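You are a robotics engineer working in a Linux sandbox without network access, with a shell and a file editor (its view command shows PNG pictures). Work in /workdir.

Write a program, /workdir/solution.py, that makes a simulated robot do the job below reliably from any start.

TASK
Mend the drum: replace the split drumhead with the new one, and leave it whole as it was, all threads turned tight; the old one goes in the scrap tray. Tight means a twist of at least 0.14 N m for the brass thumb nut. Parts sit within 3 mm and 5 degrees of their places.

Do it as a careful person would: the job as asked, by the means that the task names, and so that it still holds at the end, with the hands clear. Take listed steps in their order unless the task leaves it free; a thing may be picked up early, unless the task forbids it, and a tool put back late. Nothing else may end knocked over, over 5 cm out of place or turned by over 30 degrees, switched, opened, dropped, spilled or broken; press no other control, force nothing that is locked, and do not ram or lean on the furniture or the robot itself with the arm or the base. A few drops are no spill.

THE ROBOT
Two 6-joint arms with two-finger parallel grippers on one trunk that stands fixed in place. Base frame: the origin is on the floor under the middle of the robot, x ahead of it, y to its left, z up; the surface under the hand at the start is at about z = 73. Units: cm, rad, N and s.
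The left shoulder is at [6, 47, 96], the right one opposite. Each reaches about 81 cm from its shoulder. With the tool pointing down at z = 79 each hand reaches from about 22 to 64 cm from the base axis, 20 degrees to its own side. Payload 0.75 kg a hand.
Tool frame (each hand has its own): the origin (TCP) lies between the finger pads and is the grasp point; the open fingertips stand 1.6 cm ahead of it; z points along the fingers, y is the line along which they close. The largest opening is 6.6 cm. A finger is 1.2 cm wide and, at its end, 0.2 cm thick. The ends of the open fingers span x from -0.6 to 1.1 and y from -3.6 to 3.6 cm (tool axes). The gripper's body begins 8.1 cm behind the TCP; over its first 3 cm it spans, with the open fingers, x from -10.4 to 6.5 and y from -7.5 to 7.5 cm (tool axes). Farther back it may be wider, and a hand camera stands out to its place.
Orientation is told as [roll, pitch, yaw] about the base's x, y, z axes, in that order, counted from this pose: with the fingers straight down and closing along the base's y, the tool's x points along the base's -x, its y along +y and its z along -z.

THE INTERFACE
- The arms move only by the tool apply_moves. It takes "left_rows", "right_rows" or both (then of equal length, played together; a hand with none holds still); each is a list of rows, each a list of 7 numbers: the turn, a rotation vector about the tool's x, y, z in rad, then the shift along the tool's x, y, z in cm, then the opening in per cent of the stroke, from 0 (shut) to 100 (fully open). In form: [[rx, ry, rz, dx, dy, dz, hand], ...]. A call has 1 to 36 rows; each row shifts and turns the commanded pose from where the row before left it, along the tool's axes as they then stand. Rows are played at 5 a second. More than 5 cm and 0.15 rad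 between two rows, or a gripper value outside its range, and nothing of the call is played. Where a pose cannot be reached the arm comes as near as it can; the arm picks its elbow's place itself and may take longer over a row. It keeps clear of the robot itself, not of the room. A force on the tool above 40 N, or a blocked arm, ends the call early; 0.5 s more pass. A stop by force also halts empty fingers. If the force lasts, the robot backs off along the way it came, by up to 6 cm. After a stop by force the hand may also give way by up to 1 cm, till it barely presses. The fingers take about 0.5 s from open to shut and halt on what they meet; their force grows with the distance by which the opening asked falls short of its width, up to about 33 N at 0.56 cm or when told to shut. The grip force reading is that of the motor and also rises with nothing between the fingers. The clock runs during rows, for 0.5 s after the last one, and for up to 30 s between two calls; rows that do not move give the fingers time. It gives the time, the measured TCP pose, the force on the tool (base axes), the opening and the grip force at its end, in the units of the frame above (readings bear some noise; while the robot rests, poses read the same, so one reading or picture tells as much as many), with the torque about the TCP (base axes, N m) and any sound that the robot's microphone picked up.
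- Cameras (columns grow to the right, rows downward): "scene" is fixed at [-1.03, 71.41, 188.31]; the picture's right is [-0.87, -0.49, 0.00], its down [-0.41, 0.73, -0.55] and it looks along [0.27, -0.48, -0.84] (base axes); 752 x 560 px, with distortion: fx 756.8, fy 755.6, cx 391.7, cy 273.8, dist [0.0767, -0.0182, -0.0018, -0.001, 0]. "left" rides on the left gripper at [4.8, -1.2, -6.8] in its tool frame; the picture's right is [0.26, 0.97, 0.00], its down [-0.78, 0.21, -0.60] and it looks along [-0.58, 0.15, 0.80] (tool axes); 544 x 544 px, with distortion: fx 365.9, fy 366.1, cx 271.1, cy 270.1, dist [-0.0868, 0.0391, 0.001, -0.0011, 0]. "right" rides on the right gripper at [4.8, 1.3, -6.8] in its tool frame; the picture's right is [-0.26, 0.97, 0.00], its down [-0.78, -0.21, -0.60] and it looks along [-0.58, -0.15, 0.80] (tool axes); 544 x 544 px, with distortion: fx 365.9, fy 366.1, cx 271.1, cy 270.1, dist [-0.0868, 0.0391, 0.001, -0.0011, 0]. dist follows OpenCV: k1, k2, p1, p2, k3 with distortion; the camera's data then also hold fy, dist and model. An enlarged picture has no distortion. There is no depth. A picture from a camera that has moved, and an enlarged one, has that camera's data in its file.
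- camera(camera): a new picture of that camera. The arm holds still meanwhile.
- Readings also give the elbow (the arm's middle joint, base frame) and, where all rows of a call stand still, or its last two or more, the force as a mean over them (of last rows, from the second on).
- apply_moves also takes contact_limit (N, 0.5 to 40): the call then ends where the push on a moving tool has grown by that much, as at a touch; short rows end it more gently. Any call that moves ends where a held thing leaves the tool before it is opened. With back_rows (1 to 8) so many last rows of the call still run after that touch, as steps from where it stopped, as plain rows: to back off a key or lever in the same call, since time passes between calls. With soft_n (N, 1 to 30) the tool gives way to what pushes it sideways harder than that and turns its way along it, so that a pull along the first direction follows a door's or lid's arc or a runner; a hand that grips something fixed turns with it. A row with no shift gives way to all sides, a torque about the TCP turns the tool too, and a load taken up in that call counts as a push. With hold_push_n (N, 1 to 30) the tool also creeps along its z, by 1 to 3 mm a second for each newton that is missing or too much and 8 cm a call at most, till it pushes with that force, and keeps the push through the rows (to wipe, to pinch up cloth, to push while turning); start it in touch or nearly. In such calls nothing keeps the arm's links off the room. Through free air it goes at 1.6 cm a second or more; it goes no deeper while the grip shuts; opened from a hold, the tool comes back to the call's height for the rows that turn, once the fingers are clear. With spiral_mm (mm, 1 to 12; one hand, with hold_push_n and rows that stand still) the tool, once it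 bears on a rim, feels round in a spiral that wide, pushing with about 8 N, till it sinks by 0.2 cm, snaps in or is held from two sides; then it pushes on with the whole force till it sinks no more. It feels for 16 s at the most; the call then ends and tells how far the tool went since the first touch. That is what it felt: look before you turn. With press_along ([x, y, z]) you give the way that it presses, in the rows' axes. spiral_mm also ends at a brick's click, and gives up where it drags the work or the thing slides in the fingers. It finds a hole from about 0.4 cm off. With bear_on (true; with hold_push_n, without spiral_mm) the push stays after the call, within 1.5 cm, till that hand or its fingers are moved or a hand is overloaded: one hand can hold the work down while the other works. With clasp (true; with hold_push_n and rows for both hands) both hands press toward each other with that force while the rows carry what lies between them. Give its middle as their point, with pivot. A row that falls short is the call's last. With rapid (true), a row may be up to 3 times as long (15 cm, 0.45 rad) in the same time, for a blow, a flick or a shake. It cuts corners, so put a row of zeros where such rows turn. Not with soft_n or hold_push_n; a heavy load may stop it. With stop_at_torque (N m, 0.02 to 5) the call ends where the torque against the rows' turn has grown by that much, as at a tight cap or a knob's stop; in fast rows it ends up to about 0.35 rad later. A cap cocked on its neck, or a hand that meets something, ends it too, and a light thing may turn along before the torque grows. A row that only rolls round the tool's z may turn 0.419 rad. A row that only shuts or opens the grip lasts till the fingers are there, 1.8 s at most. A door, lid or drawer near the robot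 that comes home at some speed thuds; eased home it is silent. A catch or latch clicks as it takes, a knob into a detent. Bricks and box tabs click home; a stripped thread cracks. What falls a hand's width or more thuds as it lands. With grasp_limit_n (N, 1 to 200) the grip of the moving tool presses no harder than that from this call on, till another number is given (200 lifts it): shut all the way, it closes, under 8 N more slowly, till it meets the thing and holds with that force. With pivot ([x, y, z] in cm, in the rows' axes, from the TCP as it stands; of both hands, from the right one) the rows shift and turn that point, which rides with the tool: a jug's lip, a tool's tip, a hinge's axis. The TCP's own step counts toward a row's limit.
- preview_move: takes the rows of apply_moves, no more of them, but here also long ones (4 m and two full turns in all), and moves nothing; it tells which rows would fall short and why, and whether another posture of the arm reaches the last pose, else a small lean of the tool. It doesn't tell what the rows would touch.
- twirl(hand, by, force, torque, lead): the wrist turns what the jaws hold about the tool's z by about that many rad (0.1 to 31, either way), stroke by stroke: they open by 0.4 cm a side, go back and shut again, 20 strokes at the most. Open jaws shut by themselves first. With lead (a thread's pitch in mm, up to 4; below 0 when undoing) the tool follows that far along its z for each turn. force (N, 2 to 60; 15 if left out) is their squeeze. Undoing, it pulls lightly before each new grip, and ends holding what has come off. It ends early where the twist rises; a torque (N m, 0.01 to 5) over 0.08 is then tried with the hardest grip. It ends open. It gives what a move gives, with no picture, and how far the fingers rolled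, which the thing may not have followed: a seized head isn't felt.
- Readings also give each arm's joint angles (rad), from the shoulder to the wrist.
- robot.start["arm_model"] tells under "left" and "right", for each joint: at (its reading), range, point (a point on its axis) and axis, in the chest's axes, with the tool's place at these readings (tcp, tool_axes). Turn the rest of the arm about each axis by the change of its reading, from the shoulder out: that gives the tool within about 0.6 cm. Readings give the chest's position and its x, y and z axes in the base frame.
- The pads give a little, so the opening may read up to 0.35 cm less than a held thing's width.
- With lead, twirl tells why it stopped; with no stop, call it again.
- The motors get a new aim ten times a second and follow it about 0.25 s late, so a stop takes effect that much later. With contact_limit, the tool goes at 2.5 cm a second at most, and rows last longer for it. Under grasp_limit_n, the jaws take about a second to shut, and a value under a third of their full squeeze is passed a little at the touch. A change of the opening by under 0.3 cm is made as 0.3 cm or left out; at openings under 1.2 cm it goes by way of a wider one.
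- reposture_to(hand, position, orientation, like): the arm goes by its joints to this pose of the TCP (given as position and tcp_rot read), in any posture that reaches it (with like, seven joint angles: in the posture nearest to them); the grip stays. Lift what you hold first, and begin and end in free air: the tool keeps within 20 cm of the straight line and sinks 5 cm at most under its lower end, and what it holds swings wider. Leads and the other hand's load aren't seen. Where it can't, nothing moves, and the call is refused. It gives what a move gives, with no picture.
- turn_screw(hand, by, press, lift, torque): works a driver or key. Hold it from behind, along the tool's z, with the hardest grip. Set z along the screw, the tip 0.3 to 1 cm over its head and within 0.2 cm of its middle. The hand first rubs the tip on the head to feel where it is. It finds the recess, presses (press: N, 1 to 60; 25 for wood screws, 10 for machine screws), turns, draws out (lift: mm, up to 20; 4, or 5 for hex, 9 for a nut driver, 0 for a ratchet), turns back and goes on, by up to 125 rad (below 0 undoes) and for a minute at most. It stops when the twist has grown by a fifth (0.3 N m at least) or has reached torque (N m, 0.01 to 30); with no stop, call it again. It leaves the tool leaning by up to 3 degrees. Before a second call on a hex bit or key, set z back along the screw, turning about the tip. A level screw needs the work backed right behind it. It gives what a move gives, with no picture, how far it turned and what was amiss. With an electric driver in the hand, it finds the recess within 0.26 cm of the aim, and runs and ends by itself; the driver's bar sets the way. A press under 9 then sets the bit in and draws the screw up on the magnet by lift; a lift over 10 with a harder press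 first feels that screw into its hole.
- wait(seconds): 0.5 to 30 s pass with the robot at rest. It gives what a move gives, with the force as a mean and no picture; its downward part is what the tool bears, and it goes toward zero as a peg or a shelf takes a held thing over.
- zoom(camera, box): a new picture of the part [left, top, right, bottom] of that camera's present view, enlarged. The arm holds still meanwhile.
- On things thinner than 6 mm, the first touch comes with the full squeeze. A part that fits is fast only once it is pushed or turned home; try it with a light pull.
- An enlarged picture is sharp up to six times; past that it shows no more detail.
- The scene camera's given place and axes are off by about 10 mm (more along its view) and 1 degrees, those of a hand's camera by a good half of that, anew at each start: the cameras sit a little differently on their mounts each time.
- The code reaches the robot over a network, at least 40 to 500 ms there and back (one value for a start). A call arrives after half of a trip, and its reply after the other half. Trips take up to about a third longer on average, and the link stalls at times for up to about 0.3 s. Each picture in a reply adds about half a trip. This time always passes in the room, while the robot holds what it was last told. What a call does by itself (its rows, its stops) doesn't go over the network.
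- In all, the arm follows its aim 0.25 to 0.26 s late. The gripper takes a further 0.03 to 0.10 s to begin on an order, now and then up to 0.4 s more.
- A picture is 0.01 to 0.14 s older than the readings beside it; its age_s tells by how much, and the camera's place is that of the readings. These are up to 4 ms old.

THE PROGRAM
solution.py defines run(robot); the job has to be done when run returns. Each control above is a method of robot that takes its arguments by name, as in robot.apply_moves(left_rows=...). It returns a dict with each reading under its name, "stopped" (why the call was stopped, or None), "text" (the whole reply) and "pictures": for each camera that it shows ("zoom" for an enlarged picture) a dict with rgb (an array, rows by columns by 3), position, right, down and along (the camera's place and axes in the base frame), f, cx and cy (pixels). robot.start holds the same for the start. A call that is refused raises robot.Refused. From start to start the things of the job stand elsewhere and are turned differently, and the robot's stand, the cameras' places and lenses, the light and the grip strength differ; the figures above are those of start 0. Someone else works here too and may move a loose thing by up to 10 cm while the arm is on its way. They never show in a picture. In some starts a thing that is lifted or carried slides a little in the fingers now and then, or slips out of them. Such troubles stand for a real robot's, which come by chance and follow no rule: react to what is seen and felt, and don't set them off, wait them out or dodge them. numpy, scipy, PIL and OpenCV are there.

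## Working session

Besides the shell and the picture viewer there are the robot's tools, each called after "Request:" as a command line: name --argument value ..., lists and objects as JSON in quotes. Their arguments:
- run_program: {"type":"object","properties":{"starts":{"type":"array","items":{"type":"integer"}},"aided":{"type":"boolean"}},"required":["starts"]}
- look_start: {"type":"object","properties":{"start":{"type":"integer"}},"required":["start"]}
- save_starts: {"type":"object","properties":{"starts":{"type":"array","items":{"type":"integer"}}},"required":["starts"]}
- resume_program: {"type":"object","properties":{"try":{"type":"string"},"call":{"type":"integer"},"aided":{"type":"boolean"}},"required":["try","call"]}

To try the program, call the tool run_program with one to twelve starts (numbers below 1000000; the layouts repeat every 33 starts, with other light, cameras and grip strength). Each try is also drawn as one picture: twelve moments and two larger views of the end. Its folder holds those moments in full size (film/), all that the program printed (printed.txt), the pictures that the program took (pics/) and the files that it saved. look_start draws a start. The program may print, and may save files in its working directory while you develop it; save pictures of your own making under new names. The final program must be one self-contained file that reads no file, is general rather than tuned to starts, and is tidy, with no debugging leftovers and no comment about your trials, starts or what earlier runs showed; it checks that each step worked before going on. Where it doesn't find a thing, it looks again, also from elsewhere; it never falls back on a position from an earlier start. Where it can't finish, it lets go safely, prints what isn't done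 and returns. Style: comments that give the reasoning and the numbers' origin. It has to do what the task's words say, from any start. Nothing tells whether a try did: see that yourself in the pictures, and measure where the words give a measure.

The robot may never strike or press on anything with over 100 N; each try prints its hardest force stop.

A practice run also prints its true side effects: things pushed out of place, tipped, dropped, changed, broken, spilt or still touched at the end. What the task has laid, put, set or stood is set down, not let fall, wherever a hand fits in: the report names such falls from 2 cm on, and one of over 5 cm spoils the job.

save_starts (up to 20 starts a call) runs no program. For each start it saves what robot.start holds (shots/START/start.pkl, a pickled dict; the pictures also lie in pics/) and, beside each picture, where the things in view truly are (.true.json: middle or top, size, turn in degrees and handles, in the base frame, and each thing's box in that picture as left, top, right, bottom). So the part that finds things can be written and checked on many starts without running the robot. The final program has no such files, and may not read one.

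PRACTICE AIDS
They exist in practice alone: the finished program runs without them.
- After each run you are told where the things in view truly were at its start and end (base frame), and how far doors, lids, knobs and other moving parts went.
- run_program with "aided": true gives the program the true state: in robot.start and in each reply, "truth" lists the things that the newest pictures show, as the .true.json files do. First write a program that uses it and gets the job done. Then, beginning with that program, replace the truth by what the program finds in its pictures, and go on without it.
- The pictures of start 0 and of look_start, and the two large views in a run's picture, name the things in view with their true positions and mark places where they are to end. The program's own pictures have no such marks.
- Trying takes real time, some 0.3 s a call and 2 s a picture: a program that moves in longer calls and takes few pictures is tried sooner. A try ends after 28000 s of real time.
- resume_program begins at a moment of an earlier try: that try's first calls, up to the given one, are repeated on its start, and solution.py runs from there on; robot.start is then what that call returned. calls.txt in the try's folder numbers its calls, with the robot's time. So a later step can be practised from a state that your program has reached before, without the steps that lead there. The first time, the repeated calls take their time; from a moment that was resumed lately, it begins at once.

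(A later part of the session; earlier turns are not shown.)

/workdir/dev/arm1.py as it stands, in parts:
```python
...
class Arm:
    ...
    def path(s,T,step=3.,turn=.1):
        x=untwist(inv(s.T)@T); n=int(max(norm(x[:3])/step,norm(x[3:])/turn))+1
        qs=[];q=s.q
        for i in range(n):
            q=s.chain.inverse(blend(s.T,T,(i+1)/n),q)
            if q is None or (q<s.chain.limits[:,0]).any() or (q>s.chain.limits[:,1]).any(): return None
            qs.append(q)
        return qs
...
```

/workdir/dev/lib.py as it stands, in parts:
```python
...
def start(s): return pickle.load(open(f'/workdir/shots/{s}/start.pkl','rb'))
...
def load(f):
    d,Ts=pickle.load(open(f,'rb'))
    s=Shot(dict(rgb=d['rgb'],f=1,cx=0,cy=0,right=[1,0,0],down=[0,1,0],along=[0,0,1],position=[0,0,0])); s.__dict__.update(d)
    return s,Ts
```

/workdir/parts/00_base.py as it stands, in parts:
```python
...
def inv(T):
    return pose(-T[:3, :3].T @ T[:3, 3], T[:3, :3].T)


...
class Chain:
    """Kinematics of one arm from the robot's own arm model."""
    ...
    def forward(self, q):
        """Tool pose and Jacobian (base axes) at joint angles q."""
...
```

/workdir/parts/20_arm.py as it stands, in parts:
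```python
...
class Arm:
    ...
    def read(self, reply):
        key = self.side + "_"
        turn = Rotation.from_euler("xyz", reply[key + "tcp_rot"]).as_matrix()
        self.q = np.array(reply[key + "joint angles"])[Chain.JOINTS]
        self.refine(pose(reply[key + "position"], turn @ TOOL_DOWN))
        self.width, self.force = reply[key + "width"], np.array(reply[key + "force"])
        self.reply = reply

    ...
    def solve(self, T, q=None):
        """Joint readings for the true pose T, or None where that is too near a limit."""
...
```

```bash
cd /workdir && cat parts/60_nuts.py parts/70_hoop.py
```

```text
# ---------------------------------------------------------------- the thumb nuts

PITCH = 0.1      # cm a turn, measured
THREAD = 0.6     # a nut is free once it has risen this far
OVER_EAR = 1.45  # fingertips over the ear while they turn a nut: about level with the hoop's rim
NUT_OPEN = 3.1   # clears the nut's head by half a centimetre
NUT_GRIP = pose([0, 0, TIP + OVER_EAR - THREAD], TOOL_DOWN)  # a loose nut's foot in the tool's frame
NUT_CORNERS = np.array([heading(a) * 1.15 + UP * z for a in np.arange(8) * math.pi / 4 for z in (0, NUT_H)])


def holds_nut(arm):
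    return 1.85 < arm.width < 2.3


class Nuts(Dragging):

    def __init__(self, robot):
        super().__init__(robot)
        self.parked = {}  # stud: the arm that took its nut off, and the nut on the table

    def see_ear(self, arm, k, shot, step=0.1):
        """The pose of the ear's top at stud k as this hand's camera tells it, or None."""
        shot.hide(apply(arm.T, arm.load))
        T = self.close_look(shot, self.drum, self.drum_shape, stud(k), 0.17, step)
        return None if T is None else T @ pose(stud(k) + UP * EAR_TOP)

    def over_stud(self, arm, k, rolled):
        """Take the hand over stud k, check the drum with the camera facing it, and roll the wrist.
        Returns the ear's pose, or None where the stud is out of reach."""
        for _ in range(3):
            p = apply(self.drum.T, stud(k) + UP * (EAR_TOP + 5 + TIP))
            if arm.distance(p) > REACH + 1:
                return None
            facing = np.clip(wrap(arm.toward(p) - bearing(self.drum.at - p)), -ROLL, ROLL)
            self.go(arm, arm.posture(arm.upright(p, facing)), None if len(arm.load) else NUT_OPEN)
            ear = self.see_ear(arm, k, arm.look())
            if ear is not None:
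                arm.roll(rolled - arm.rolled)
                return ear
            self.locate(self.drum, self.drum_shape, "drum", self.other(arm) if len(arm.load) else arm)
        raise Trouble("a stud is not to be seen from close by")

    def turning_pose(self, arm, k, ear):
        """The pads taper, and at their tips they reach only 1 mm to the far side of the roll axis.
        So the lower the nut, the more it is taken toward the pads' middle; the drum then just
        rides along in a small circle."""
        aside = max(0.0, 0.22 - 0.36 * self.nuts[k])
        return arm.plumb(ear[:3, 3] + UP * (OVER_EAR + TIP)) @ pose([-aside, 0, 0])

    def straddle(self, arm, k, rolled):
        """Bring the open fingers down about the nut on stud k; False where it is out of reach."""
        ear = self.over_stud(arm, k, rolled)
        if ear is None:
            return False
        G = self.turning_pose(arm, k, ear)
        arm.move(shifted(G, UP * 1.8), step=1.5)
        arm.settle(shifted(G, UP * 1.8), (0.25, 0.25, 0.5), tries=3)
        arm.move(G, step=0.6)
        return True

    def gauge_nut(self, arm, k):
        """From beside the nut, measure how high it stands on its stud. Returns the ear's pose, or
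        None where the drum or the nut is not as expected."""
        shot = arm.look()
        ear = self.see_ear(arm, k, shot, 0.06)
        if ear is None:
            return None
        nut = search_edges([shot], NUT, ear @ pose(UP * self.nuts[k]), lattice(None, None, (0.5, 0.02)))
        fit = fit_edges([shot], NUT, nut, [0.01, 0.01, 0.3, 0.002, 0.002, 1e-4], (6, 4))
        LOG('   nut', k, round(fit.share, 2), fit.count, 'lift', round((inv(ear) @ fit.T)[2, 3], 3), 'in tool', (inv(arm.T) @ fit.T)[:3, 3], near_truth(arm.robot, 'nut', fit.T), brief(arm.robot, 'shell')[9:])  #dbg
        if fit.share < 0.55:
            return None
        self.nuts[k] = (inv(ear) @ fit.T)[2, 3]
        return ear

    def pinch_nut(self, arm, k, force):
        """With the open fingers about the nut: centre them on it and shut them."""
        ear = self.gauge_nut(arm, k)
        if ear is None:
            return False
        arm.settle(self.turning_pose(arm, k, ear), (0.12, 0.25, 0.17))
        arm.hand(0, force)
        return holds_nut(arm)

    @staticmethod
    def wind_back(arm, rolled):
        arm.hand(NUT_OPEN)
        arm.roll(rolled - arm.rolled)

    def held_nut(self, arm, shot):
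        """The pose of the nut's foot in the tool's frame, or None where the hand is empty."""
        if not holds_nut(arm):
            return None
        nut = arm.T @ NUT_GRIP
        found = search_edges([shot], NUT, nut, lattice((0.6, 0.04), (0.08, 0.04), (0.6, 0.04)))
        fit = fit_edges([shot], NUT, found, [0.5, 0.1, 0.5, 0.01, 0.1, 1e-4], (10, 6, 4))
        keep(shot, 'held', (NUT, fit.T)); LOG('held', round(fit.share, 2), fit.count, untwist(inv(nut) @ fit.T))  #dbg
        grip = inv(arm.T) @ (fit.T if fit.share > 0.6 else nut)
        arm.load = apply(grip, NUT_CORNERS)
        return grip

    def unscrew(self, arm, k):
        """Turn the nut off its stud and lift it."""
        for stroke in range(12):
            if not self.pinch_nut(arm, k, HARD if stroke == 0 else 15):
                return False
            if stroke == 0:
                before = self.drum.T
                arm.roll(-0.4, pace=0.08)
                LOG('   break', arm.reply[arm.side + '_moment'])  #dbg
                self.locate_spin(arm, k, before)
            arm.roll(-ROLL - arm.rolled)
            LOG('stroke', stroke, arm.width, arm.reply['time_s'])  #dbg
            if not holds_nut(arm):
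                return False
            self.nuts[k] += PITCH * ROLL / math.pi
            if self.nuts[k] > THREAD + 0.02:
                low = arm.T
                arm.move(shifted(low, UP * 2.5), step=0.5)
                del self.nuts[k]
                shot = arm.look()
                self.held_nut(arm, shot)
                if self.see_ear(arm, k, shot) is not None:  # the drum has stayed on the table
                    return True
                self.nuts[k], arm.load = THREAD, NOTHING
                arm.move(low, step=0.5)
            self.wind_back(arm, ROLL)
        return False

    def locate_spin(self, arm, k, before):
        ear = self.see_ear(arm, k, arm.look())
        LOG('   spin', ear is not None, untwist(inv(before) @ self.drum.T), brief(arm.robot, 'shell'))  #dbg
        if ear is None:
            raise Trouble("spun")

    def stand_nut(self, arm, near):
        """Stand the held nut on a free spot of the table."""
        for spot in self.free_spots(arm, near, 4.2, 4.5):
            for rolled in sorted(np.linspace(-2.4, 2.4, 7), key=lambda r: abs(r - arm.rolled)):
                G = arm.upright(spot + UP * NUT_GRIP[2, 3], rolled)
                if self.bench.clearance(apply(G, GRIPPER)) > 1.5:
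                    self.go(arm, arm.posture(shifted(G, UP * 3)))
                    grip = self.held_nut(arm, arm.look())
                    if grip is None:
                        return None
                    G = flat(*spot, bearing((arm.T @ grip)[:3, 0])) @ inv(grip)
                    arm.move(shifted(G, UP * 0.6), step=1.0)
                    arm.move(shifted(G, -UP * 0.15), step=0.25)
                    arm.settle(shifted(G, -UP * 0.1), (0.6, 0.6, 0.15), 0.05, tries=2)
                    nut = Thing(levelled(arm.T @ grip, TABLE), NUT_R, NUT_H)
                    LOG('stand', spot, (arm.T @ grip)[:3, 3])  #dbg
                    self.let_go(arm, NUT_OPEN)
                    self.close_look(arm.look(), nut, NUT)
                    LOG('stood', nut.at, near_truth(arm.robot, 'nut', nut.T))  #dbg
                    self.bench.things.append(nut)
                    return nut
        raise Trouble("there is no room on the table for a nut")

    def take_nuts_off(self):
        while self.nuts:
            hands = {k: self.arms for k in self.nuts}
            if not self.in_reach(hands):
                self.bring_in_reach(hands)
                checkpoint(self, 'shifted')  #dbg
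            k, arm = self.in_reach(hands)[0]
            LOG('#### nut', k, arm.side)  #dbg
            if self.straddle(arm, k, ROLL):
                if not self.unscrew(arm, k):
                    raise Trouble("unscrew")
                self.parked[k] = arm, self.stand_nut(arm, arm.T[:3, 3])
                checkpoint(self, f'nut {k} off')  #dbg


# ---------------------------------------------------------------- the hoop

HOOP_CORNERS = np.array([heading(a) * EAR_END + UP * RING_TOP for a in np.arange(12) * math.pi / 6])
STUD_RISE = STUD_TOP - RING_TOP  # how high the hoop stands where its ears rest on the studs


def holds_wall(arm):
    return 0.1 < arm.width < 0.8


class Hoops(Nuts):

    def hoop_grips(self, T):
        """The arms and wall grips that reach a hoop at T, the handiest first: near the arm's own
        shoulder, and so that the hand stands off to its own side and leaves the view to the other."""
        def cost(option):
            arm, G = option[0], T @ option[1]
            return (arm.distance(G[:3, 3]) - 0.6 * arm.sign * (G[1, 3] - T[1, 3])
                    + abs(wrap(arm.toward(G[:3, 3]) - bearing(-G[:3, 0]))))
        return sorted((o for o in self.wall_grips() if self.followed(o[0], [T @ o[1]])), key=cost)

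    def hoop_place(self, arm, grip):
        """A free place on the table where this grip can lay the hoop, or None."""
        G = self.drum.T @ grip
        for spot in self.free_spots(arm, heading(arm.sign * 0.9) * 75, EAR_END + 2, HOOP_OUT + 3, HOOP_IN)[::5]:
            turn = arm.toward(spot) - arm.toward(self.drum.at)
            T = flat(spot[0], spot[1], TABLE - RING_TOP, bearing(self.drum.T[:3, 0]) + turn)
            if self.followed(arm, [T @ grip]) and self.bench.clearance(apply(T @ grip, GRIPPER)) > 2:
                return T
        return None

    def park_hoop(self):
        self.locate(self.drum, self.drum_shape, "drum")
        for arm, grip in self.hoop_grips(self.drum.T):
            place = self.hoop_place(arm, grip)
            if place is not None and self.grip_wall(arm, self.drum, self.drum_shape, grip):
                break
        else:
            raise Trouble("the hoop could not be gripped")
        grip = inv(self.drum.T) @ arm.T
        arm.move(shifted(arm.T, UP * 2.5), step=0.4)
        arm.move(shifted(arm.T, UP * 3), step=1.0)
        self.hoop_on, self.drum.top, arm.load = False, STUD_TOP, apply(inv(grip), HOOP_CORNERS)
        LOG('lifted', arm.width, place[:3, 3], brief(arm.robot, 'hoop', 'shell'))  #dbg
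        G = place @ downward(grip[:3, 3], bearing(-grip[:3, 0]))
        self.go(arm, arm.posture(shifted(G, UP * 5)), pace=0.7)
        arm.move(shifted(G, UP * 0.8), step=1.2)
        arm.move(shifted(G, -UP * 0.2), step=0.25)
        self.hoop = Thing(levelled(arm.T @ inv(grip), TABLE - RING_TOP), EAR_END, HOOP_TOP - RING_TOP)
        LOG('laid', arm.width, (arm.T @ inv(grip))[:3, 3], brief(arm.robot, 'hoop', 'shell'))  #dbg
        self.let_go(arm, 3.0)
        self.bench.things.append(self.hoop)

    def fetch_hoop(self):
        """Returns the arm that holds the hoop and its tool's pose in the hoop's frame."""
        self.locate(self.hoop, HOOP, "hoop")
        owner = min(self.arms, key=lambda a: a.distance(self.hoop.at))
        for arm, grip in self.hoop_grips(self.drum.T):
            if (arm is owner and self.followed(arm, [self.hoop.T @ grip])
                    and self.grip_wall(arm, self.hoop, HOOP, grip)):
                grip = inv(self.hoop.T) @ arm.T
                arm.move(shifted(arm.T, UP * 5), step=1.0)
                self.bench.things.remove(self.hoop)
                arm.load = apply(inv(grip), HOOP_CORNERS)
                return arm, grip
        raise Trouble("the hoop could not be picked up")
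```

```bash
cd /workdir && cat parts/75_heads.py dev/dbg.py dev/build.py dev/e18.py dev/e14.py dev/e10.py
```

```text
# ---------------------------------------------------------------- the drumheads
# A head is too wide for the jaws, so it is taken from the side, between its ring's foot and its
# skin. Poses here are told in a level frame under the head, with x along the hand's way in.

DIP = 0.61      # the hand's slope on its way in: its rail then clears nuts and tray by a centimetre
ALIGNED = 0.09  # once squeezed, the head turns until the hand slopes this much against it
SAGGED = -0.1   # and this much where its far side hangs free
TILT = 0.21     # a head slopes this much as it leaves the shell or meets it
EDGE_OPEN = 3.9
EDGE_FORCE = 13
HEAD_CORNERS = np.array([heading(a) * RING_R + UP * RING_FOOT for a in np.arange(12) * math.pi / 6])


def sideways(r, z, dip, side, width):
    """The tool pose with the lower fingertip r short of the middle, at height z."""
    along, x = rot([0, dip, 0])[:, 0], np.array([0.0, side, 0.0])
    middle = np.array([-r, 0, z]) + rot([0, dip, 0])[:, 2] * width / 2
    return pose(middle - TIP * along - PAD_MIDDLE * x, np.c_[x, np.cross(along, x), along])


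def edge_grip(dip, side, depth):
    """The tool pose with the lower pad under the ring by `depth` and the upper tip on the skin."""
    width = (SKIN - RING_FOOT + depth * math.sin(dip)) / math.cos(dip)
    return sideways(RING_R - depth * math.cos(dip), RING_FOOT - depth * math.sin(dip), dip, side, width)


def tilted(angle, r, z):
    """A head raised at its near side, about a level line r beyond its middle and at height z."""
    return pose([r, 0, z], rot([0, angle, 0])) @ pose([-r, 0, -z])


def holds_head(arm):
    return 0.9 < arm.width < 3.0


def lifting_way(side, depth, support):
    """Over the start, the start, the grip, then up: the head pivots on its support's far rim
    while the hand levels out, so that the ring does not bind on the shell."""
    G = edge_grip(DIP, side, depth)
    start = shifted(G, [-2.8 - depth, 0, 0])
    rising = [tilted(TILT * t, support, SHELL_TOP) @ edge_grip(DIP + t * t * (ALIGNED - DIP), side, depth)
              for t in (0.35, 0.7, 1.0)]
    return [shifted(start, UP * 6), start, G, *rising, shifted(rising[-1], UP * 5)]


def tray_way(side, depth):
    """Over the tray, down till the far edge is on its floor, then the open hand lowers the near
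    edge, steep enough for the tray's rim, and draws out."""
    floor = pose([1.0, 0, TRAY_FLOOR - RING_FOOT])
    G = floor @ tilted(0.45, RING_R, RING_FOOT) @ edge_grip(ALIGNED, side, depth)
    low = [sideways(r, z, dip, side, 3.0) for r, z, dip in ((5.9, 4.2, 0.7), (6.6, 1.9, 0.82), (8.2, 3.0, 0.82))]
    return [shifted(G, UP * 6), shifted(G, UP * 0.8), G, *low, shifted(low[-1], UP * 7)]


def seating_way(side, depth):
    """Over the shell, the far ring down beyond its rim and drawn back against it; then the open
    hand takes its lower fingertip out over the near rim, lowers the ring and draws out."""
    G = tilted(TILT, SHELL_R, SHELL_TOP) @ edge_grip(ALIGNED, side, depth)
    low = [sideways(r, z, dip, side, 4.6) for r, z, dip in ((7.7, 6.0, 0.36), (8.1, 3.8, 0.52), (12.0, 3.8, DIP))]
    return [shifted(G, [1.3, 0, 6.5]), shifted(G, [1.3, 0, 4.0]), shifted(G, [1.1, 0, 0]),
            shifted(G, [-0.1, 0, 0]), *low, shifted(low[-1], UP * 7)]


class Heads(Hoops):

    def way_in(self, arm, base, way, between_studs, target):
        """The frame, turned about `base`, in which this arm can go the way with the most room;
        returns that room (at most 2.5 cm, less a cost for awkward postures) and the frame."""
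        if between_studs:  # the fingers pass between two studs within 0.2 rad of the middle
            yaws = np.add.outer((np.arange(6) + 0.5) * math.pi / 3, (-0.2, -0.1, 0, 0.1, 0.2)).ravel()
        else:
            yaws = np.arange(0, 2 * math.pi, 0.13)
        options = []
        for yaw in yaws:
            frame = base @ flat(0, 0, 0, yaw)
            across = abs(wrap(bearing(frame[:3, 0]) - arm.toward(base[:3, 3])))
            poses = [frame @ T for T in way]
            room = min(2.5, *(self.bench.clearance(apply(T, GRIPPER)) for T in poses))
            wrist = arm.distance(apply(poses[2], -UP * 20))
            if room > 0.3 and wrist < REACH + 3:
                options.append((room - 0.8 * abs(across - 0.9) - 0.02 * wrist, yaw, frame, poses))
        for score, _, frame, poses in sorted(options, reverse=True):
            if arm.through(poses) is not None:
                return score, frame
        return -np.inf, None

    def plan_carry(self, source, goal, lifting, laying):
        """The arm, the side its camera is on, and the frames for taking a head and laying it down."""
        options = []
        for arm in self.arms:
            for side in (1, -1):
                a, A = self.way_in(arm, source.T, lifting(side), source is self.drum, source)
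                b, B = self.way_in(arm, goal.T, laying(side), goal is self.drum, goal) if A is not None else (a, A)
                LOG('plan', arm.side, side, a, b)  #dbg
                options.append((a + b, len(options), arm, side, A, B))
        if max(options)[0] == -np.inf:
            raise Trouble("there is no room for the hand beside a drumhead")
        return max(options)[2:]

    def lift_head(self, arm, thing, shape, frame, way):
        """Take a head by its edge and lift it; False where it was not there or is not held."""
        yaw = bearing(frame[:3, 0])
        self.go(arm, arm.through([frame @ T for T in way]), EDGE_OPEN)
        arm.move(frame @ way[1], step=1.5)
        T = self.close_look(arm.look(), thing, shape, step=0.15, tilt=0.015, rise=0.5)
        if T is None:
            arm.move(frame @ way[0])
            return False
        # Tilt errors of this view grow with distance, so go by where it shows the near edge.
        edge = apply(T, (rot(-UP * bearing(T[:3, 0])) @ heading(yaw)) * -RING_R + UP * RING_FOOT)
        frame = flat(*(edge + heading(yaw) * RING_R - UP * RING_FOOT), yaw)
        arm.settle(frame @ way[1], (0.5, 0.25, 0.5), tries=2)
        arm.move(frame @ way[2], step=0.6)
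        arm.settle(frame @ way[2], (0.3, 0.2, 0.12), point=UP * TIP)
        arm.hand(0, EDGE_FORCE)
        LOG('edge', arm.width, untwist(inv(frame @ way[2]) @ arm.T), brief(arm.robot, 'head', 'shell')); keep(arm.look(), 'edge')  #dbg
        arm.move(*[frame @ T for T in way[3:6]], step=0.5, turn=0.05)
        keep(arm.look(), 'edge'); LOG('raised', arm.width, untwist(inv(frame @ way[5]) @ arm.T), brief(arm.robot, 'head', 'shell'))  #dbg
        arm.move(frame @ way[6], step=0.8)
        keep(arm.look(), 'edge'); LOG('lifted', arm.width, brief(arm.robot, 'head', 'shell', 'rest'))  #dbg
        if not holds_head(arm):
            arm.hand(EDGE_OPEN)
        return holds_head(arm) and arm.opening == 0

    def scrap_old_head(self):
        depth = 0.7  # the lower fingertip then stops 2 mm short of the shell
        self.locate(self.tray, TRAY, "tray")
        self.locate(self.drum, self.drum_shape, "drum")
        arm, side, A, B = self.plan_carry(self.drum, self.tray, lambda s: lifting_way(s, depth, SHELL_R),
                                          lambda s: tray_way(s, depth))
        LOG('old head', arm.side, side, bearing(A[:3, 0]), bearing(B[:3, 0]))  #dbg
        if not self.lift_head(arm, self.drum, self.drum_shape, A, lifting_way(side, depth, SHELL_R)):
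            raise Trouble("the old head could not be lifted")
        self.head_on, arm.load = False, apply(inv(edge_grip(SAGGED, side, depth)), HEAD_CORNERS)
        way = [B @ T for T in tray_way(side, depth)]
        self.go(arm, arm.through(way), pace=0.6)
        arm.move(way[1], step=1.0)
        arm.move(way[2], step=0.3)
        keep(arm.look(), 'edge'); LOG('in tray', arm.width, brief(arm.robot, 'split'))  #dbg
        arm.hand(3.0)
        arm.load = NOTHING
        for T in way[3:6]:
            arm.move(T, step=0.5, turn=0.05)
            keep(arm.look(), 'edge'); LOG('lower', untwist(inv(T) @ arm.T), brief(arm.robot, 'split', 'tray'))  #dbg
        arm.move(way[6], step=1.5)

    def seat_new_head(self):
        depth = 1.2
        self.locate(self.new_head, HEAD, "new head")
        self.locate(self.drum, self.drum_shape, "drum")
        self.new_head.half = REST_R  # what stays behind
        arm, side, A, B = self.plan_carry(self.new_head, self.drum, lambda s: lifting_way(s, depth, REST_R),
                                          lambda s: seating_way(s, depth))
        LOG('new head', arm.side, side, bearing(A[:3, 0]), bearing(B[:3, 0]))  #dbg
        if not self.lift_head(arm, self.new_head, HEAD, A, lifting_way(side, depth, REST_R)):
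            raise Trouble("the new head could not be lifted")
        grip = edge_grip(ALIGNED, side, depth)
        arm.load = apply(inv(edge_grip(SAGGED, side, depth)), HEAD_CORNERS)
        way = seating_way(side, depth)
        self.watch(arm, [B @ T for T in way])
        drum = match([self.other(arm).look()], self.drum_shape, self.drum.T)
        B = flat(*drum.T[:3, 3], bearing(B[:3, 0]))
        self.go(arm, arm.through([B @ T for T in way]), pace=0.6, company=True)
        arm.move(B @ way[1], step=0.8)
        self.tmp = arm, side, B, depth; checkpoint(self, 'head over drum')  #dbg
        shot = self.watched(arm)
        fit = match([shot], HEAD, arm.T @ inv(grip), step=0.25, tilt=0.1, rise=1.0)
        keep(shot, 'whead', (HEAD, fit.T)); LOG('head seen', drum.share, fit.share, fit.count, untwist(grip @ inv(arm.T) @ fit.T), brief(arm.robot, 'new', 'shell'))  #dbg
        # The far side sags until the shell bears it: go by the near edge, and sideways by the middle.
        near = np.array([-RING_R, 0, RING_FOOT])
        seen, expected = inv(B) @ fit.T, inv(B) @ arm.T @ inv(grip)
        off = apply(seen, near) - apply(expected, near)
        off[1] = (apply(seen, UP * SKIN) - apply(expected, UP * SKIN))[1]
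        way = [B @ shifted(T, -off) for T in way]
        LOG('off', off)  #dbg
        arm.settle(way[1], (0.2, 0.3, 0.3), 0.01, tries=3, point=apply(inv(grip), UP * SKIN))
        for i, T in enumerate(way[2:7]):
            if i == 2:
                arm.hand(3.0)
                arm.load = NOTHING
            arm.move(T, step=0.3, turn=0.04, width=4.6 if i >= 2 else None)
            keep(self.watched(arm), 'seat'); LOG('seat', i, arm.width, untwist(inv(T) @ arm.T), brief(arm.robot, 'new', 'shell'))  #dbg
        arm.move(way[7], step=1.5)
        checkpoint(self, 'head laid')  #dbg
        self.centre_head()

    def centre_head(self):
        """A head that lies off the middle rides on the shell's rim and hangs low on the side where
        it juts out. Pushed in from there, it drops over the rim."""
        for _ in range(6):
            head = Thing(self.drum.T, RING_R, SKIN)
            T, shot = self.locate(head, HEAD, "new head", step=0.25, tilt=0.15, rise=1.0)
            middle = apply(T, UP * SKIN)
            LOG('centre', lean_of(T), middle, brief(self.arms[0].robot, 'new', 'shell'))  #dbg
            if lean_of(T) < 0.035 and middle[2] < TABLE + SKIN + 0.35:
                self.head_on = True
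                return
            low = unit(T[:3, 2] * [1, 1, 0])
            guess = flat(*(middle - 0.7 * low)[:2], TABLE, bearing(self.drum.T[:3, 0]))
            shell = match_turned(shot, SHELL, guess, ORIGIN, 0.17, cover=(HEAD, T))
            keep(shot, 'shell', (SHELL, shell.T)); LOG('shell', shell.share, shell.count, shell.T[:3, 3], low)  #dbg
            self.drum.T = levelled(shell.T, TABLE) if shell.share > 0.6 else guess
            self.push_head(T, low, np.clip((middle - self.drum.at) @ low, 0.3, 3.0) + 0.4)
        raise Trouble("the new head does not sit on the shell")

    def push_head(self, T, low, by):
        """Push the head at T in from the side `low` with the shut fingers, clear of the studs."""
        from_stud = wrap(bearing(low) - bearing(self.drum.T[:3, 0]), math.pi / 3)
        out = heading(bearing(low) - from_stud + math.copysign(max(abs(from_stud), 0.26), from_stud))
        tip = apply(T, UP * RING_FOOT + RING_R * unit(out @ T[:3, :3] * [1, 1, 0])) + 0.4 * out - 0.1 * UP
        for lean in (0.0, 0.15, 0.3, 0.45, 0.6):
            for arm in sorted(self.arms, key=lambda a: a.distance(tip)):
                R = rot(np.cross(heading(arm.toward(tip)), UP) * lean) @ downward(tip, bearing(-out))[:3, :3]
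                G = pose(tip - R[:, 2] * TIP, R)
                way = [shifted(G, d) for d in (low * 0.9 + UP * 5, low * 0.9, -low * by, low * 0.5, low * 0.9 + UP * 5)]
                q = arm.through(way)
                if q is not None:
                    self.go(arm, q, 0.0)
                    arm.move(way[1], step=1.0)
                    arm.settle(way[1], (0.3, 0.3, 0.2), tries=2)
                    arm.move(way[2], step=0.25)
                    LOG('push', arm.side, lean, by, untwist(inv(way[2]) @ arm.T), brief(arm.robot, 'new', 'shell'))  #dbg
                    keep(arm.look(), 'push')  #dbg
                    for t in (0.15, 0.3, 0.5, 0.75, 1):  #dbg
                        arm.move(blend(way[2], way[3], t), step=1.0); keep(arm.look(), 'push'); LOG('   back', t, untwist(inv(way[2]) @ arm.T), brief(arm.robot, 'new', 'shell'))  #dbg
                    for t in (0.2, 0.5, 1):  #dbg
                        arm.move(blend(way[3], way[4], t), step=1.0); keep(arm.look(), 'push'); LOG('   up', t, untwist(inv(way[2]) @ arm.T), brief(arm.robot, 'new', 'shell'))  #dbg
                    return
        raise Trouble("the new head lies askew, out of reach")


import pickle, sys, time, os
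np.set_printoptions(precision=3, suppress=True, linewidth=190)
class Rec:
    """Development wrapper: counts calls, keeps a log."""
    def __init__(s, robot, n=0):
        s._r, s.n, s.start, s.Refused = robot, n, robot.start, robot.Refused
        s.t = 0; s.truth = robot.start.get('truth')
    def __getattr__(s, name):
        f = getattr(s._r, name)
        def g(**k):
            r = f(**k); s.n += 1; s.t = r.get('time_s', s.t); s.truth = r.get('truth', s.truth)
            extra = [l for l in r['text'].split('\n') if not l.startswith(('time_s', 'left_', 'right_', 'chest', 'taken')) and 'joints allow' not in l and 'times; it' not in l]
            if r['stopped'] or extra: LOG('   call', s.n, name, '|', r['stopped'], '|', ' / '.join(extra))
            return r
        return g
    def __getstate__(s): return {}
    def __setstate__(s, d): pass
def LOG(*a):
    with open('log.txt', 'a') as f: print(*a, file=f)
NP = [0]
def keep(shot, name, *draw):
    NP[0] += 1
    k = 1
    im = shot.rgb[:, :, ::-1].copy()
    for outline, T in draw:
        for u in edge_samples(shot, outline, T)[0]:
            im[int(round(u[1])), int(round(u[0]))] = (0, 255, 0)
    name = name.replace(' ', '')
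    cv2.imwrite(f'k{NP[0]:03d}_{name}.jpg', im, [cv2.IMWRITE_JPEG_QUALITY, 93])
    d = {a: b for a, b in shot.__dict__.items() if a not in ('light', 'warmth', 'planes')}
    pickle.dump((d, [T for _, T in draw]), open(f'k{NP[0]:03d}_{name}.pkl', 'wb'))
    with open('log.txt', 'a') as f: f.write(f'[{NP[0]}] ')
def things(robot, name):
    return [t for t in (robot.truth or []) if name in t['name']]
def brief(robot, *names):
    return ' ; '.join(f"{t['name'][-9:]} {t['centre']} y{t['yaw']} t{t['tilt']}" for n in names for t in things(robot, n) if 'centre' in t)
import types, base64, zlib
def _register():
    m = types.ModuleType(__name__); m.__dict__.update(globals()); sys.modules[__name__] = m
def near_truth(robot, name, T):
    t = [t for t in things(robot, name) if 'centre' in t]
    t = min(t, key=lambda t: norm(np.array(t['centre'][:2]) - T[:2, 3])) if t else None
    return t and f"{t['centre']} y{t['yaw']} t{t['tilt']}"
def checkpoint(job, note=''):
    _register(); robot = job.arms[0].robot
    replies = [a.reply for a in job.arms]
    for a in job.arms: a.reply = {k: v for k, v in a.reply.items() if k not in ('pictures', 'truth')}
    pickle.dump((job, robot.n), open(f'ck{robot.n:04d}.pkl', 'wb'))
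    LOG('== checkpoint', robot.n, 't', robot.t, note)
def restore(robot):
    _register()
    job, n = pickle.loads(zlib.decompress(base64.b64decode(CK)))
    robot = Rec(robot, n)
    for a in job.arms: a.robot = robot
    return job
def TRIM(side, *a):
    with open('trim.txt', 'a') as f: print(side, *np.round(np.concatenate(a) * 1000, 2), file=f)
import sys,glob,base64,zlib,re
# usage: build.py [dev files...] [checkpoint.pkl]
src=''.join(open(f).read() for f in sorted(glob.glob('/workdir/parts/*.py')))
args=sys.argv[1:]
if args:
    ck=[a for a in args if a.endswith('.pkl')]
    src+=open('/workdir/dev/dbg.py').read()
    src+='\nCK = %r\n'%(base64.b64encode(zlib.compress(open(ck[0],'rb').read())) if ck else None)
    src+=''.join(open(a).read() for a in args if a.endswith('.py'))
else:
    src=''.join(l for l in src.splitlines(True) if not l.rstrip().endswith('#dbg'))
compile(src,'solution.py','exec')
open('/workdir/solution.py','w').write(src)
def run(robot):
    robot = Rec(robot); rng = np.random.default_rng(1); data = []
    arms = [Arm(robot, s, robot.start) for s in ('left', 'right')]
    for arm in arms: arm.swing(Workshop.home(arm))
    def tau(arm):
        J = arm.chain.forward(arm.q)[1]
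        return J.T @ np.r_[arm.force / 100, arm.reply[arm.side + '_moment']]
    for arm in arms:
        s = arm.sign
        for T in (downward([42, s * 8, 88], -s * .8), downward([36, s * 45, 88], 0), flat(42, 0, 85, -s * 1.5) @ sideways(8, 5, .5, 1, 3)):
            q = arm.posture(T); arm.swing(q)
            for i in range(22):
                d = rng.choice([-1, 0, 1, 1, -1], 6) * rng.choice([.003, .006, .012, .03])
                d[np.abs(arm.q + d - q) > .06] *= -1
                q0, t0, l0 = arm.q, tau(arm), arm.lead.copy()
                arm.follow([arm.q + d / 2, arm.q + d] if i % 2 else [arm.q + d])
                row = [q0, t0, d + arm.lead - l0, d, arm.q, tau(arm)]
                arm.wrist([[0.0] * 6 + [arm.opening]] * 2)
                data.append((arm.side, *row, arm.q, tau(arm)))
        arm.swing(Workshop.home(arm))
    pickle.dump(data, open('sys.pkl', 'wb'))
class Job(Hoops): pass
def run(robot):
    job = restore(robot); robot = job.arms[0].robot
    arm, grip, D = job.tmp
    def measure(grip, D):
        shot = job.watched(arm)
        fit = match_turned(shot, HOOP, arm.T @ inv(grip), grip[:3, 3], 0.25, tilt=0.03, rise=0.4)
        d = fit_edges([shot], job.drum_shape, D, [1, 1, .02, .002, .002, .1], (6, 4), cover=(HOOP, fit.T))
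        LOG('hoop', round(fit.share, 2), 'rel', (fit.T[:3, 3] - d.T[:3, 3]), untwist(inv(d.T) @ fit.T)[3:], 'drum', round(d.share, 2), untwist(inv(D) @ d.T)[[0, 1, 5]], brief(robot, 'hoop', 'shell'))
        return inv(fit.T) @ arm.T, levelled(d.T, D[2, 3])
    for i in range(16):
        t0 = robot.t
        arm.move(shifted(D @ grip, UP * (STUD_RISE + 1.2)), step=0.6)
        grip, D = measure(grip, D)
        G = shifted(D @ grip, UP * STUD_RISE)
        arm.move(shifted(G, UP * 0.4), step=0.3)
        arm.settle(shifted(G, UP * 0.3), (0.12, 0.12, 0.25), 0.005, tries=4, point=apply(inv(grip), UP * 5))
        arm.picture(); LOG('before', untwist(inv(D) @ arm.T @ inv(grip)), brief(robot, 'hoop', 'shell'))
        if i % 2:
            r = arm.call('apply_moves', **{arm.side + '_rows': [[0] * 6 + [arm.opening]] * 2}, hold_push_n=5, spiral_mm=5)
        else:
            e = heading(arm.toward(G[:3, 3]))
            arm.move(*[shifted(G, e * a + UP * z) for a, z in ((-.3, .05), (.3, -.25), (-.3, -.5), (.3, -.7), (0, -.8))], step=0.15, touching=True)
        arm.picture()
        LOG('== try', i, 'spiral' if i % 2 else 'sweep', round(robot.t - t0, 1), untwist(inv(D) @ arm.T @ inv(grip)), arm.force, brief(robot, 'hoop', 'shell'))
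class Job(Nuts): pass
def run(robot):
    job = Job(Rec(robot))
    job.survey(); checkpoint(job, 'survey')
    job.take_nuts_off()
```

View /workdir/start0/pics/000_scene.png

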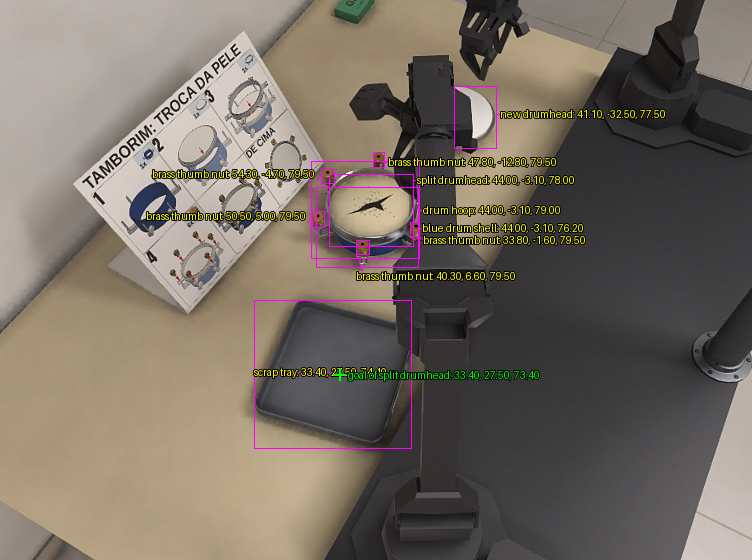

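```bash
cd /workdir && cat > dev/t14.py <<'E'
import pickle, numpy as np
np.set_printoptions(precision=2, suppress=True, linewidth=190)
for st in (11,3):
    D=pickle.load(open(f'runs/029_start{st}/sys.pkl','rb'))
    for side in ('left','right'):
        d=[x for x in D if x[0]==side]
        q0,t0,dc,dw,q1,t1,q2,t2=[np.array([x[i] for x in d]) for i in range(1,9)]
        dl=dc-(q1-q0)   # change in lead
        print(st,side)
        for j in range(6):
            y=(t1-t0)[:,j]; x=dl[:,j]
            k=(x@y)/(x@x); res=y-k*x
            print('  j',j,'kp',round(k,1),'res Nm',round(res.std(),3),'res mrad',round(res.std()/abs(k)*1000,2),'dl std mrad',round(x.std()*1000,1), 'tau12 diff',round((t2-t1)[:,j].std(),3), 'creep', round((q2-q1)[:,j].std()*1000,2))
E
python3 dev/t14.py; ls shots/0 2>/dev/null; ls runs | tail -20
```

```text
11 left
  j 0 kp -28.8 res Nm 0.797 res mrad 27.7 dl std mrad 3.1 tau12 diff 0.4 creep 0.93
  j 1 kp -78.6 res Nm 1.089 res mrad 13.86 dl std mrad 15.4 tau12 diff 0.364 creep 1.17
  j 2 kp -174.6 res Nm 1.382 res mrad 7.92 dl std mrad 9.3 tau12 diff 0.484 creep 1.65
  j 3 kp -13.8 res Nm 0.363 res mrad 26.28 dl std mrad 5.5 tau12 diff 0.14 creep 2.36
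  j 4 kp 29.0 res Nm 1.508 res mrad 51.91 dl std mrad 5.1 tau12 diff 0.25 creep 1.6
  j 5 kp -0.0 res Nm 0.057 res mrad 2918.37 dl std mrad 5.4 tau12 diff 0.032 creep 1.7
11 right
  j 0 kp -64.1 res Nm 0.906 res mrad 14.14 dl std mrad 3.8 tau12 diff 0.336 creep 1.02
  j 1 kp -80.3 res Nm 1.474 res mrad 18.34 dl std mrad 16.1 tau12 diff 0.438 creep 1.22
  j 2 kp -239.5 res Nm 1.638 res mrad 6.84 dl std mrad 10.0 tau12 diff 0.662 creep 2.32
  j 3 kp -39.9 res Nm 0.424 res mrad 10.63 dl std mrad 6.1 tau12 diff 0.14 creep 1.8
  j 4 kp -109.0 res Nm 1.802 res mrad 16.54 dl std mrad 5.0 tau12 diff 0.346 creep 1.86
  j 5 kp 0.4 res Nm 0.06 res mrad 150.12 dl std mrad 6.1 tau12 diff 0.035 creep 2.37
3 left
  j 0 kp -27.2 res Nm 0.701 res mrad 25.74 dl std mrad 4.6 tau12 diff 0.304 creep 0.58
  j 1 kp -96.0 res Nm 1.282 res mrad 13.35 dl std mrad 14.1 tau12 diff 0.429 creep 1.12
  j 2 kp -211.7 res Nm 1.778 res mrad 8.4 dl std mrad 9.3 tau12 diff 0.691 creep 1.69
  j 3 kp -15.8 res Nm 0.443 res mrad 28.0 dl std mrad 6.6 tau12 diff 0.117 creep 2.16
  j 4 kp -84.5 res Nm 1.518 res mrad 17.96 dl std mrad 5.5 tau12 diff 0.378 creep 1.75
  j 5 kp 1.9 res Nm 0.069 res mrad 37.28 dl std mrad 6.3 tau12 diff 0.033 creep 2.14
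3 right
  j 0 kp -28.1 res Nm 0.77 res mrad 27.37 dl std mrad 3.9 tau12 diff 0.363 creep 0.63
  j 1 kp -83.3 res Nm 1.578 res mrad 18.94 dl std mrad 15.8 tau12 diff 0.312 creep 0.88
  j 2 kp -214.2 res Nm 1.658 res mrad 7.74 dl std mrad 10.7 tau12 diff 0.38 creep 1.39
  j 3 kp -34.6 res Nm 0.38 res mrad 11.0 dl std mrad 5.2 tau12 diff 0.132 creep 1.5
  j 4 kp -9.1 res Nm 1.757 res mrad 193.28 dl std mrad 5.8 tau12 diff 0.196 creep 1.49
  j 5 kp 0.8 res Nm 0.075 res mrad 92.23 dl std mrad 5.4 tau12 diff 0.033 creep 1.84
pics
start.pkl
018_start24
018_start29
018_start31
018_start4
019_start11
019_start24
019_start3
020_start11
020_start24
020_start3
021_start11
022_start11
023_start11
024_start11
025_start11
026_start11
027_start11
028_start11
029_start11
029_start3
```

```bash
cd /workdir && cat > dev/t14.py <<'E'
import pickle, numpy as np
exec(open('dev/lib.py').read())
np.set_printoptions(precision=2, suppress=True, linewidth=190)
st=3
S=start(3) if os.path.exists('shots/3/start.pkl') else start(0)
D=pickle.load(open(f'runs/029_start{st}/sys.pkl','rb'))
for side in ('left','right'):
    ch=Chain(S['arm_model'][side],np.array(S['chest position']))
    d=[x for x in D if x[0]==side]
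    for p in range(3):
        q0,t0,dc,dw,q1,t1,q2,t2=[np.array([x[i] for x in d[22*p+1:22*p+22]]) for i in range(1,9)]
        W=lambda q,t:np.array([np.linalg.solve(ch.forward(a)[1].T,b)*[100,100,100,1,1,1] for a,b in zip(q,t)])
        w0,w2=W(q0,t0),W(q2,t2)
        dl=(dc-(q2-q0))*1000
        J=ch.forward(q0[0])[1]
        print(side,p,'wrench std',w2.std(0),'mean',w2.mean(0))
        for name,y in (('tau',t2-t0),('tauF',(w2-w0)[:,:3]/100@J[:3]),('tauM',(w2-w0)[:,3:]@J[3:])):
            A=np.linalg.lstsq(dl,y,rcond=None)[0]
            print(name,'res',(y-dl@A).std(0),'std',y.std(0)); 
            if name!='tau':print(A.T*1000)
E
cat dev/lib.py; python3 dev/t14.py | head -80
```

```text
import glob,sys,pickle,json
exec(''.join(open(f).read() for f in sorted(glob.glob('/workdir/parts/*.py'))))
np.set_printoptions(precision=3, suppress=True, linewidth=190)
def start(s): return pickle.load(open(f'/workdir/shots/{s}/start.pkl','rb'))
def truth(s):
    out={}
    for f in glob.glob(f'/workdir/shots/{s}/pics/*.true.json'):
        t=json.load(open(f)); t=t['things'] if isinstance(t,dict) else t
        for o in t:
            if 'centre' in o and 'nut' not in o['name']: out[o['name']]=o
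    return out
def load(f):
    d,Ts=pickle.load(open(f,'rb'))
    s=Shot(dict(rgb=d['rgb'],f=1,cx=0,cy=0,right=[1,0,0],down=[0,1,0],along=[0,0,1],position=[0,0,0])); s.__dict__.update(d)
    return s,TsTraceback (most recent call last):
  File "/workdir/dev/t14.py", line 5, in <module>
    S=start(3) if os.path.exists('shots/3/start.pkl') else start(0)
                  ^^
NameError: name 'os' is not defined. Did you forget to import 'os'?
```

```bash
cd /workdir && sed -i '1s/.*/import pickle, os, numpy as np/' dev/t14.py && python3 dev/t14.py | head -52
```

```text
left 0 wrench std [4.68 5.33 2.8  0.14 0.13 0.03] mean [ 0.47 -0.43 -0.97 -0.02 -0.01  0.  ]
tau res [0.17 0.85 1.28 0.09 0.7  0.03] std [0.27 2.01 2.79 0.11 1.93 0.04]
tauF res [0.18 1.07 1.46 0.07 0.79 0.  ] std [0.27 2.12 3.08 0.13 1.99 0.  ]
[[   7.33    5.55  -17.59    9.93  -26.04   -5.32]
 [  57.12  -21.49 -129.59   79.99 -191.89  -83.99]
 [  98.94  101.53 -216.93  127.82 -347.94 -162.57]
 [   4.08    3.13   -9.52    5.47  -14.41   -4.19]
 [  57.83   96.8  -124.74   71.81 -207.55  -99.64]
 [  -0.01   -0.01    0.01   -0.01    0.02    0.01]]
tauM res [0.03 0.16 0.16 0.05 0.16 0.03] std [0.04 0.22 0.22 0.14 0.22 0.04]
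[[  2.52   0.54  -0.83   5.13  -2.55   0.63]
 [ 16.25  -4.19  -9.68  13.07  15.58   9.65]
 [ 16.25  -4.19  -9.68  13.07  15.58   9.65]
 [ -1.26  -1.4    9.42 -12.67   7.85  -0.51]
 [ 16.18  -4.19  -9.75  13.04  15.57   9.63]
 [ -2.96  -0.36   0.65  -4.95   1.76  -0.88]]
left 1 wrench std [3.99 0.66 3.37 0.07 0.15 0.05] mean [-0.19  0.17 -1.31  0.   -0.08 -0.01]
tau res [0.21 0.3  0.83 0.11 0.38 0.06] std [0.28 1.02 1.83 0.17 1.04 0.09]
tauF res [0.18 0.38 0.91 0.1  0.43 0.  ] std [0.25 1.02 1.83 0.13 0.98 0.  ]
[[ -19.87    2.18  -12.45  -31.38   -5.86  -21.77]
 [  -3.74  -63.38  -93.83  -28.47    4.09    6.17]
 [ -38.46   47.28 -203.54 -139.15  -83.06  -10.47]
 [ -10.59    1.09   -6.23  -16.56   -2.97  -11.67]
 [ -22.48   62.41  -80.88  -73.61  -54.71   -9.83]
 [   0.     -0.      0.01    0.01    0.      0.  ]]
tauM res [0.05 0.1  0.1  0.1  0.1  0.06] std [0.09 0.23 0.23 0.14 0.23 0.09]
[[ -4.1   -1.75  -4.05  18.37  -3.73   9.71]
 [  3.78   6.73  -4.26  14.05 -40.04  -4.55]
 [  3.78   6.73  -4.26  14.05 -40.04  -4.55]
 [  3.94   0.98   6.61 -22.81   9.44 -12.18]
 [  3.77   6.73  -4.26  14.08 -40.03  -4.54]
 [  4.13   1.77   4.08 -18.45   3.66  -9.8 ]]
left 2 wrench std [5.37 3.34 3.82 0.12 0.09 0.13] mean [ 0.94 -0.67 -2.04 -0.01  0.   -0.  ]
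tau res [0.27 0.54 0.52 0.13 0.23 0.05] std [1.24 1.8  2.13 0.73 1.18 0.08]
tauF res [0.38 0.57 0.52 0.17 0.24 0.  ] std [1.22 1.94 1.98 0.65 1.2  0.  ]
[[-124.58   66.39  -77.92   36.09  -74.58   28.19]
 [ -51.82 -143.58  -46.01    0.53   30.87  -16.19]
 [-127.89   20.36 -192.61   24.17  -82.63  -25.1 ]
 [  41.63   -5.92   63.69   -7.73   26.84    8.68]
 [ -53.31   78.54  -62.71   16.98  -57.19    6.06]
 [  -0.      0.01   -0.      0.     -0.01    0.  ]]
tauM res [0.13 0.03 0.03 0.08 0.15 0.06] std [0.2  0.04 0.04 0.13 0.27 0.09]
[[ 16.63  -9.41  -5.3   -8.3  -12.42  -6.66]
 [  5.56  -0.83  -0.01  -0.05  -1.78  -0.47]
 [  5.56  -0.83  -0.01  -0.05  -1.78  -0.47]
 [-13.34   4.28   4.81  -8.03 -13.82  -2.42]
 [ 10.85  -8.62  -2.97 -16.8  -26.61 -10.35]
 [ -5.32   2.53   3.36  -5.12 -10.11  -1.75]]
right 0 wrench std [5.52 6.28 2.99 0.19 0.14 0.03] mean [ 0.34  0.23 -0.75  0.    0.   -0.01]
tau res [0.22 0.73 1.6  0.12 1.   0.03] std [0.26 2.13 3.34 0.16 2.3  0.04]
tauF res [0.28 1.02 1.83 0.11 1.14 0.  ] std [0.31 2.33 3.54 0.12 2.37 0.  ]
[[   9.11   -2.36    9.07   -4.54    9.87   13.8 ]
```

```bash
cd /workdir && cat > dev/t14.py <<'E'
import pickle, os, numpy as np
exec(open('dev/lib.py').read())
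np.set_printoptions(precision=2, suppress=True, linewidth=190)
for st in (3,11):
  S=start(st) if os.path.exists(f'shots/{st}/start.pkl') else start(0)
  D=pickle.load(open(f'runs/029_start{st}/sys.pkl','rb'))
  for side in ('left','right'):
    ch=Chain(S['arm_model'][side],np.array(S['chest position']))
    d=[x for i,x in enumerate([x for x in D if x[0]==side]) if i%22]
    q0,t0,dc,dw,q1,t1,q2,t2=[np.array([x[i] for x in d]) for i in range(1,9)]
    W=lambda q,t:np.array([np.linalg.solve(ch.forward(a)[1].T,b)*[100,100,100,1,1,1] for a,b in zip(q,t)])
    w0,w2=W(q0,t0),W(q2,t2)
    dl=(dc-(q2-q0)); dF=(w2-w0)[:,:3]; dM=(w2-w0)[:,3:]
    Js=[ch.forward(q)[1]*np.array([.01,.01,.01,1,1,1])[:,None] for q in q0]
    for name,P in (('pinvF',lambda J:np.linalg.pinv(J[:3].T)),('first3',lambda J:np.c_[np.linalg.inv(J[:3,:3].T),np.zeros((3,3))]),('full',lambda J:np.linalg.inv(J.T)[:3])):
        A=np.concatenate([P(J)*x for J,x in zip(Js,dl)]); k=np.linalg.lstsq(A,dF.ravel(),rcond=None)[0]
        print(st,side,name,'k',k,'res',(dF.ravel()-A@k).std().round(2),'of',dF.std().round(2))
    for name,P in (('pinvM',lambda J:np.linalg.pinv(J[3:].T)),('last3',lambda J:np.c_[np.zeros((3,3)),np.linalg.pinv(J[3:,3:].T)]),('full',lambda J:np.linalg.inv(J.T)[3:])):
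        A=np.concatenate([P(J)*x for J,x in zip(Js,dl)]); k=np.linalg.lstsq(A,dM.ravel(),rcond=None)[0]
        print('      M',name,'k',k,'res',(dM.ravel()-A@k).std().round(3),'of',dM.std().round(3))
E
python3 dev/t14.py
```

```text
3 left pinvF k [   -23.61   -152.24   -214.03   -138.61   -184.13 545906.79] res 3.03 of 5.14
3 left first3 k [ -19.71 -112.67 -137.75    0.      0.      0.  ] res 3.18 of 5.14
3 left full k [ -39.19 -117.09 -115.14   25.97  118.71    7.58] res 2.69 of 5.14
      M pinvM k [ -4.34  -2.32 -14.09 -13.33 -43.42   3.15] res 0.136 of 0.161
      M last3 k [  0.    -0.    -0.    -9.21 -21.21   4.94] res 0.144 of 0.161
      M full k [-12.88  -2.54   6.79  -6.17 -12.7    3.78] res 0.143 of 0.161
3 right pinvF k [  -43.88  -143.57  -244.3   -115.2   -104.16 49346.54] res 3.54 of 5.89
3 right first3 k [ -26.51 -110.51 -129.22    0.      0.      0.  ] res 3.59 of 5.89
3 right full k [ -19.62 -115.38 -103.65   43.11   44.91    6.17] res 2.95 of 5.89
      M pinvM k [-11.27   0.39  -0.27  -9.91 -83.41  -0.57] res 0.145 of 0.189
      M last3 k [  0.     0.    -0.    -8.4  -37.94   2.04] res 0.144 of 0.189
      M full k [ 15.22  -1.27   1.41  -6.49 -25.88   1.04] res 0.147 of 0.189
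11 left pinvF k [   -51.28   -135.72   -220.02   -101.14    -87.35 -52132.79] res 3.2 of 5.24
11 left first3 k [ -21.5  -100.9  -112.89    0.      0.      0.  ] res 3.17 of 5.24
11 left full k [ -41.95 -105.12  -88.56    6.01  102.01   26.12] res 2.83 of 5.24
      M pinvM k [  2.26   1.27  -5.04  -8.55 -35.55  -0.01] res 0.125 of 0.134
      M last3 k [  0.    -0.     0.    -6.08 -14.64   1.09] res 0.127 of 0.134
      M full k [ -3.18   1.23   1.62  -4.91 -11.35   1.61] res 0.127 of 0.134
11 right pinvF k [   -77.22   -138.66   -263.23   -119.22   -188.59 -27072.02] res 3.52 of 6.31
11 right first3 k [ -27.55 -120.5  -140.33    0.      0.      0.  ] res 3.65 of 6.31
11 right full k [ -18.75 -122.28  -99.57   34.46   47.76   22.33] res 3.2 of 6.31
      M pinvM k [ -1.39   7.75  -1.93  -9.29 -58.94   4.19] res 0.145 of 0.17
      M last3 k [  0.    -0.     0.    -4.36 -31.95   1.67] res 0.144 of 0.17
      M full k [ -4.1    3.09   1.68  -1.88 -20.32   0.85] res 0.145 of 0.17
```

```bash
cd /workdir && ls pics | head -30; ls runs/018_start0 2>/dev/null | head -30; ls runs | head -20; ls runs/001*/pics | head -20
```

```text
calls.txt
ck0044.pkl
film
film.png
k001_cal.pkl
k001_cal.png
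k002_cal.pkl
k002_cal.png
k003_cal.pkl
k003_cal.png
k004_cal.pkl
k004_cal.png
k005_cal.pkl
k005_cal.png
k006_cal.pkl
k006_cal.png
k007_cal.pkl
k007_cal.png
k008_cal.pkl
k008_cal.png
k009_cal.pkl
k009_cal.png
k010_cal.pkl
k010_cal.png
k011_cal.pkl
k011_cal.png
k012_cal.pkl
k012_cal.png
k013_sur.pkl
k013_sur.png
002_start1
004_start0
005_start0
006_start0
006_start1
006_start3
007_start3
008_start3
009_start3
010_start3
011_start3
012_start3
013_start3
014_start3
015_start3
016_start3
017_start3
018_start0
018_start11
018_start13ls: cannot access 'runs/001*/pics': No such file or directory
```

```bash
cd /workdir && ls runs/002_start1 runs/002_start1/pics runs/004_start0/pics | head -60; python3 -c "
import cv2
im=cv2.imread('start0/pics/000_scene.png')[20:330,60:330]
cv2.imwrite('/tmp/leaf.png',cv2.resize(im,None,fx=3,fy=3,interpolation=cv2.INTER_CUBIC))"
```

```text
runs/002_start1:
pics

runs/002_start1/pics:
000_left.json
000_left.png
000_right.json
000_right.png
000_scene.json
000_scene.png

runs/004_start0/pics:
000_left.json
000_left.png
000_right.json
000_right.png
000_scene.json
000_scene.png
003_zoom.json
003_zoom.png
004_zoom.json
004_zoom.png
007_right.json
007_right.png
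009_right.json
009_right.png
011_right.json
011_right.png
016_right.json
016_right.png
017_zoom.json
017_zoom.png
021_right.json
021_right.png
023_right.json
023_right.png
```

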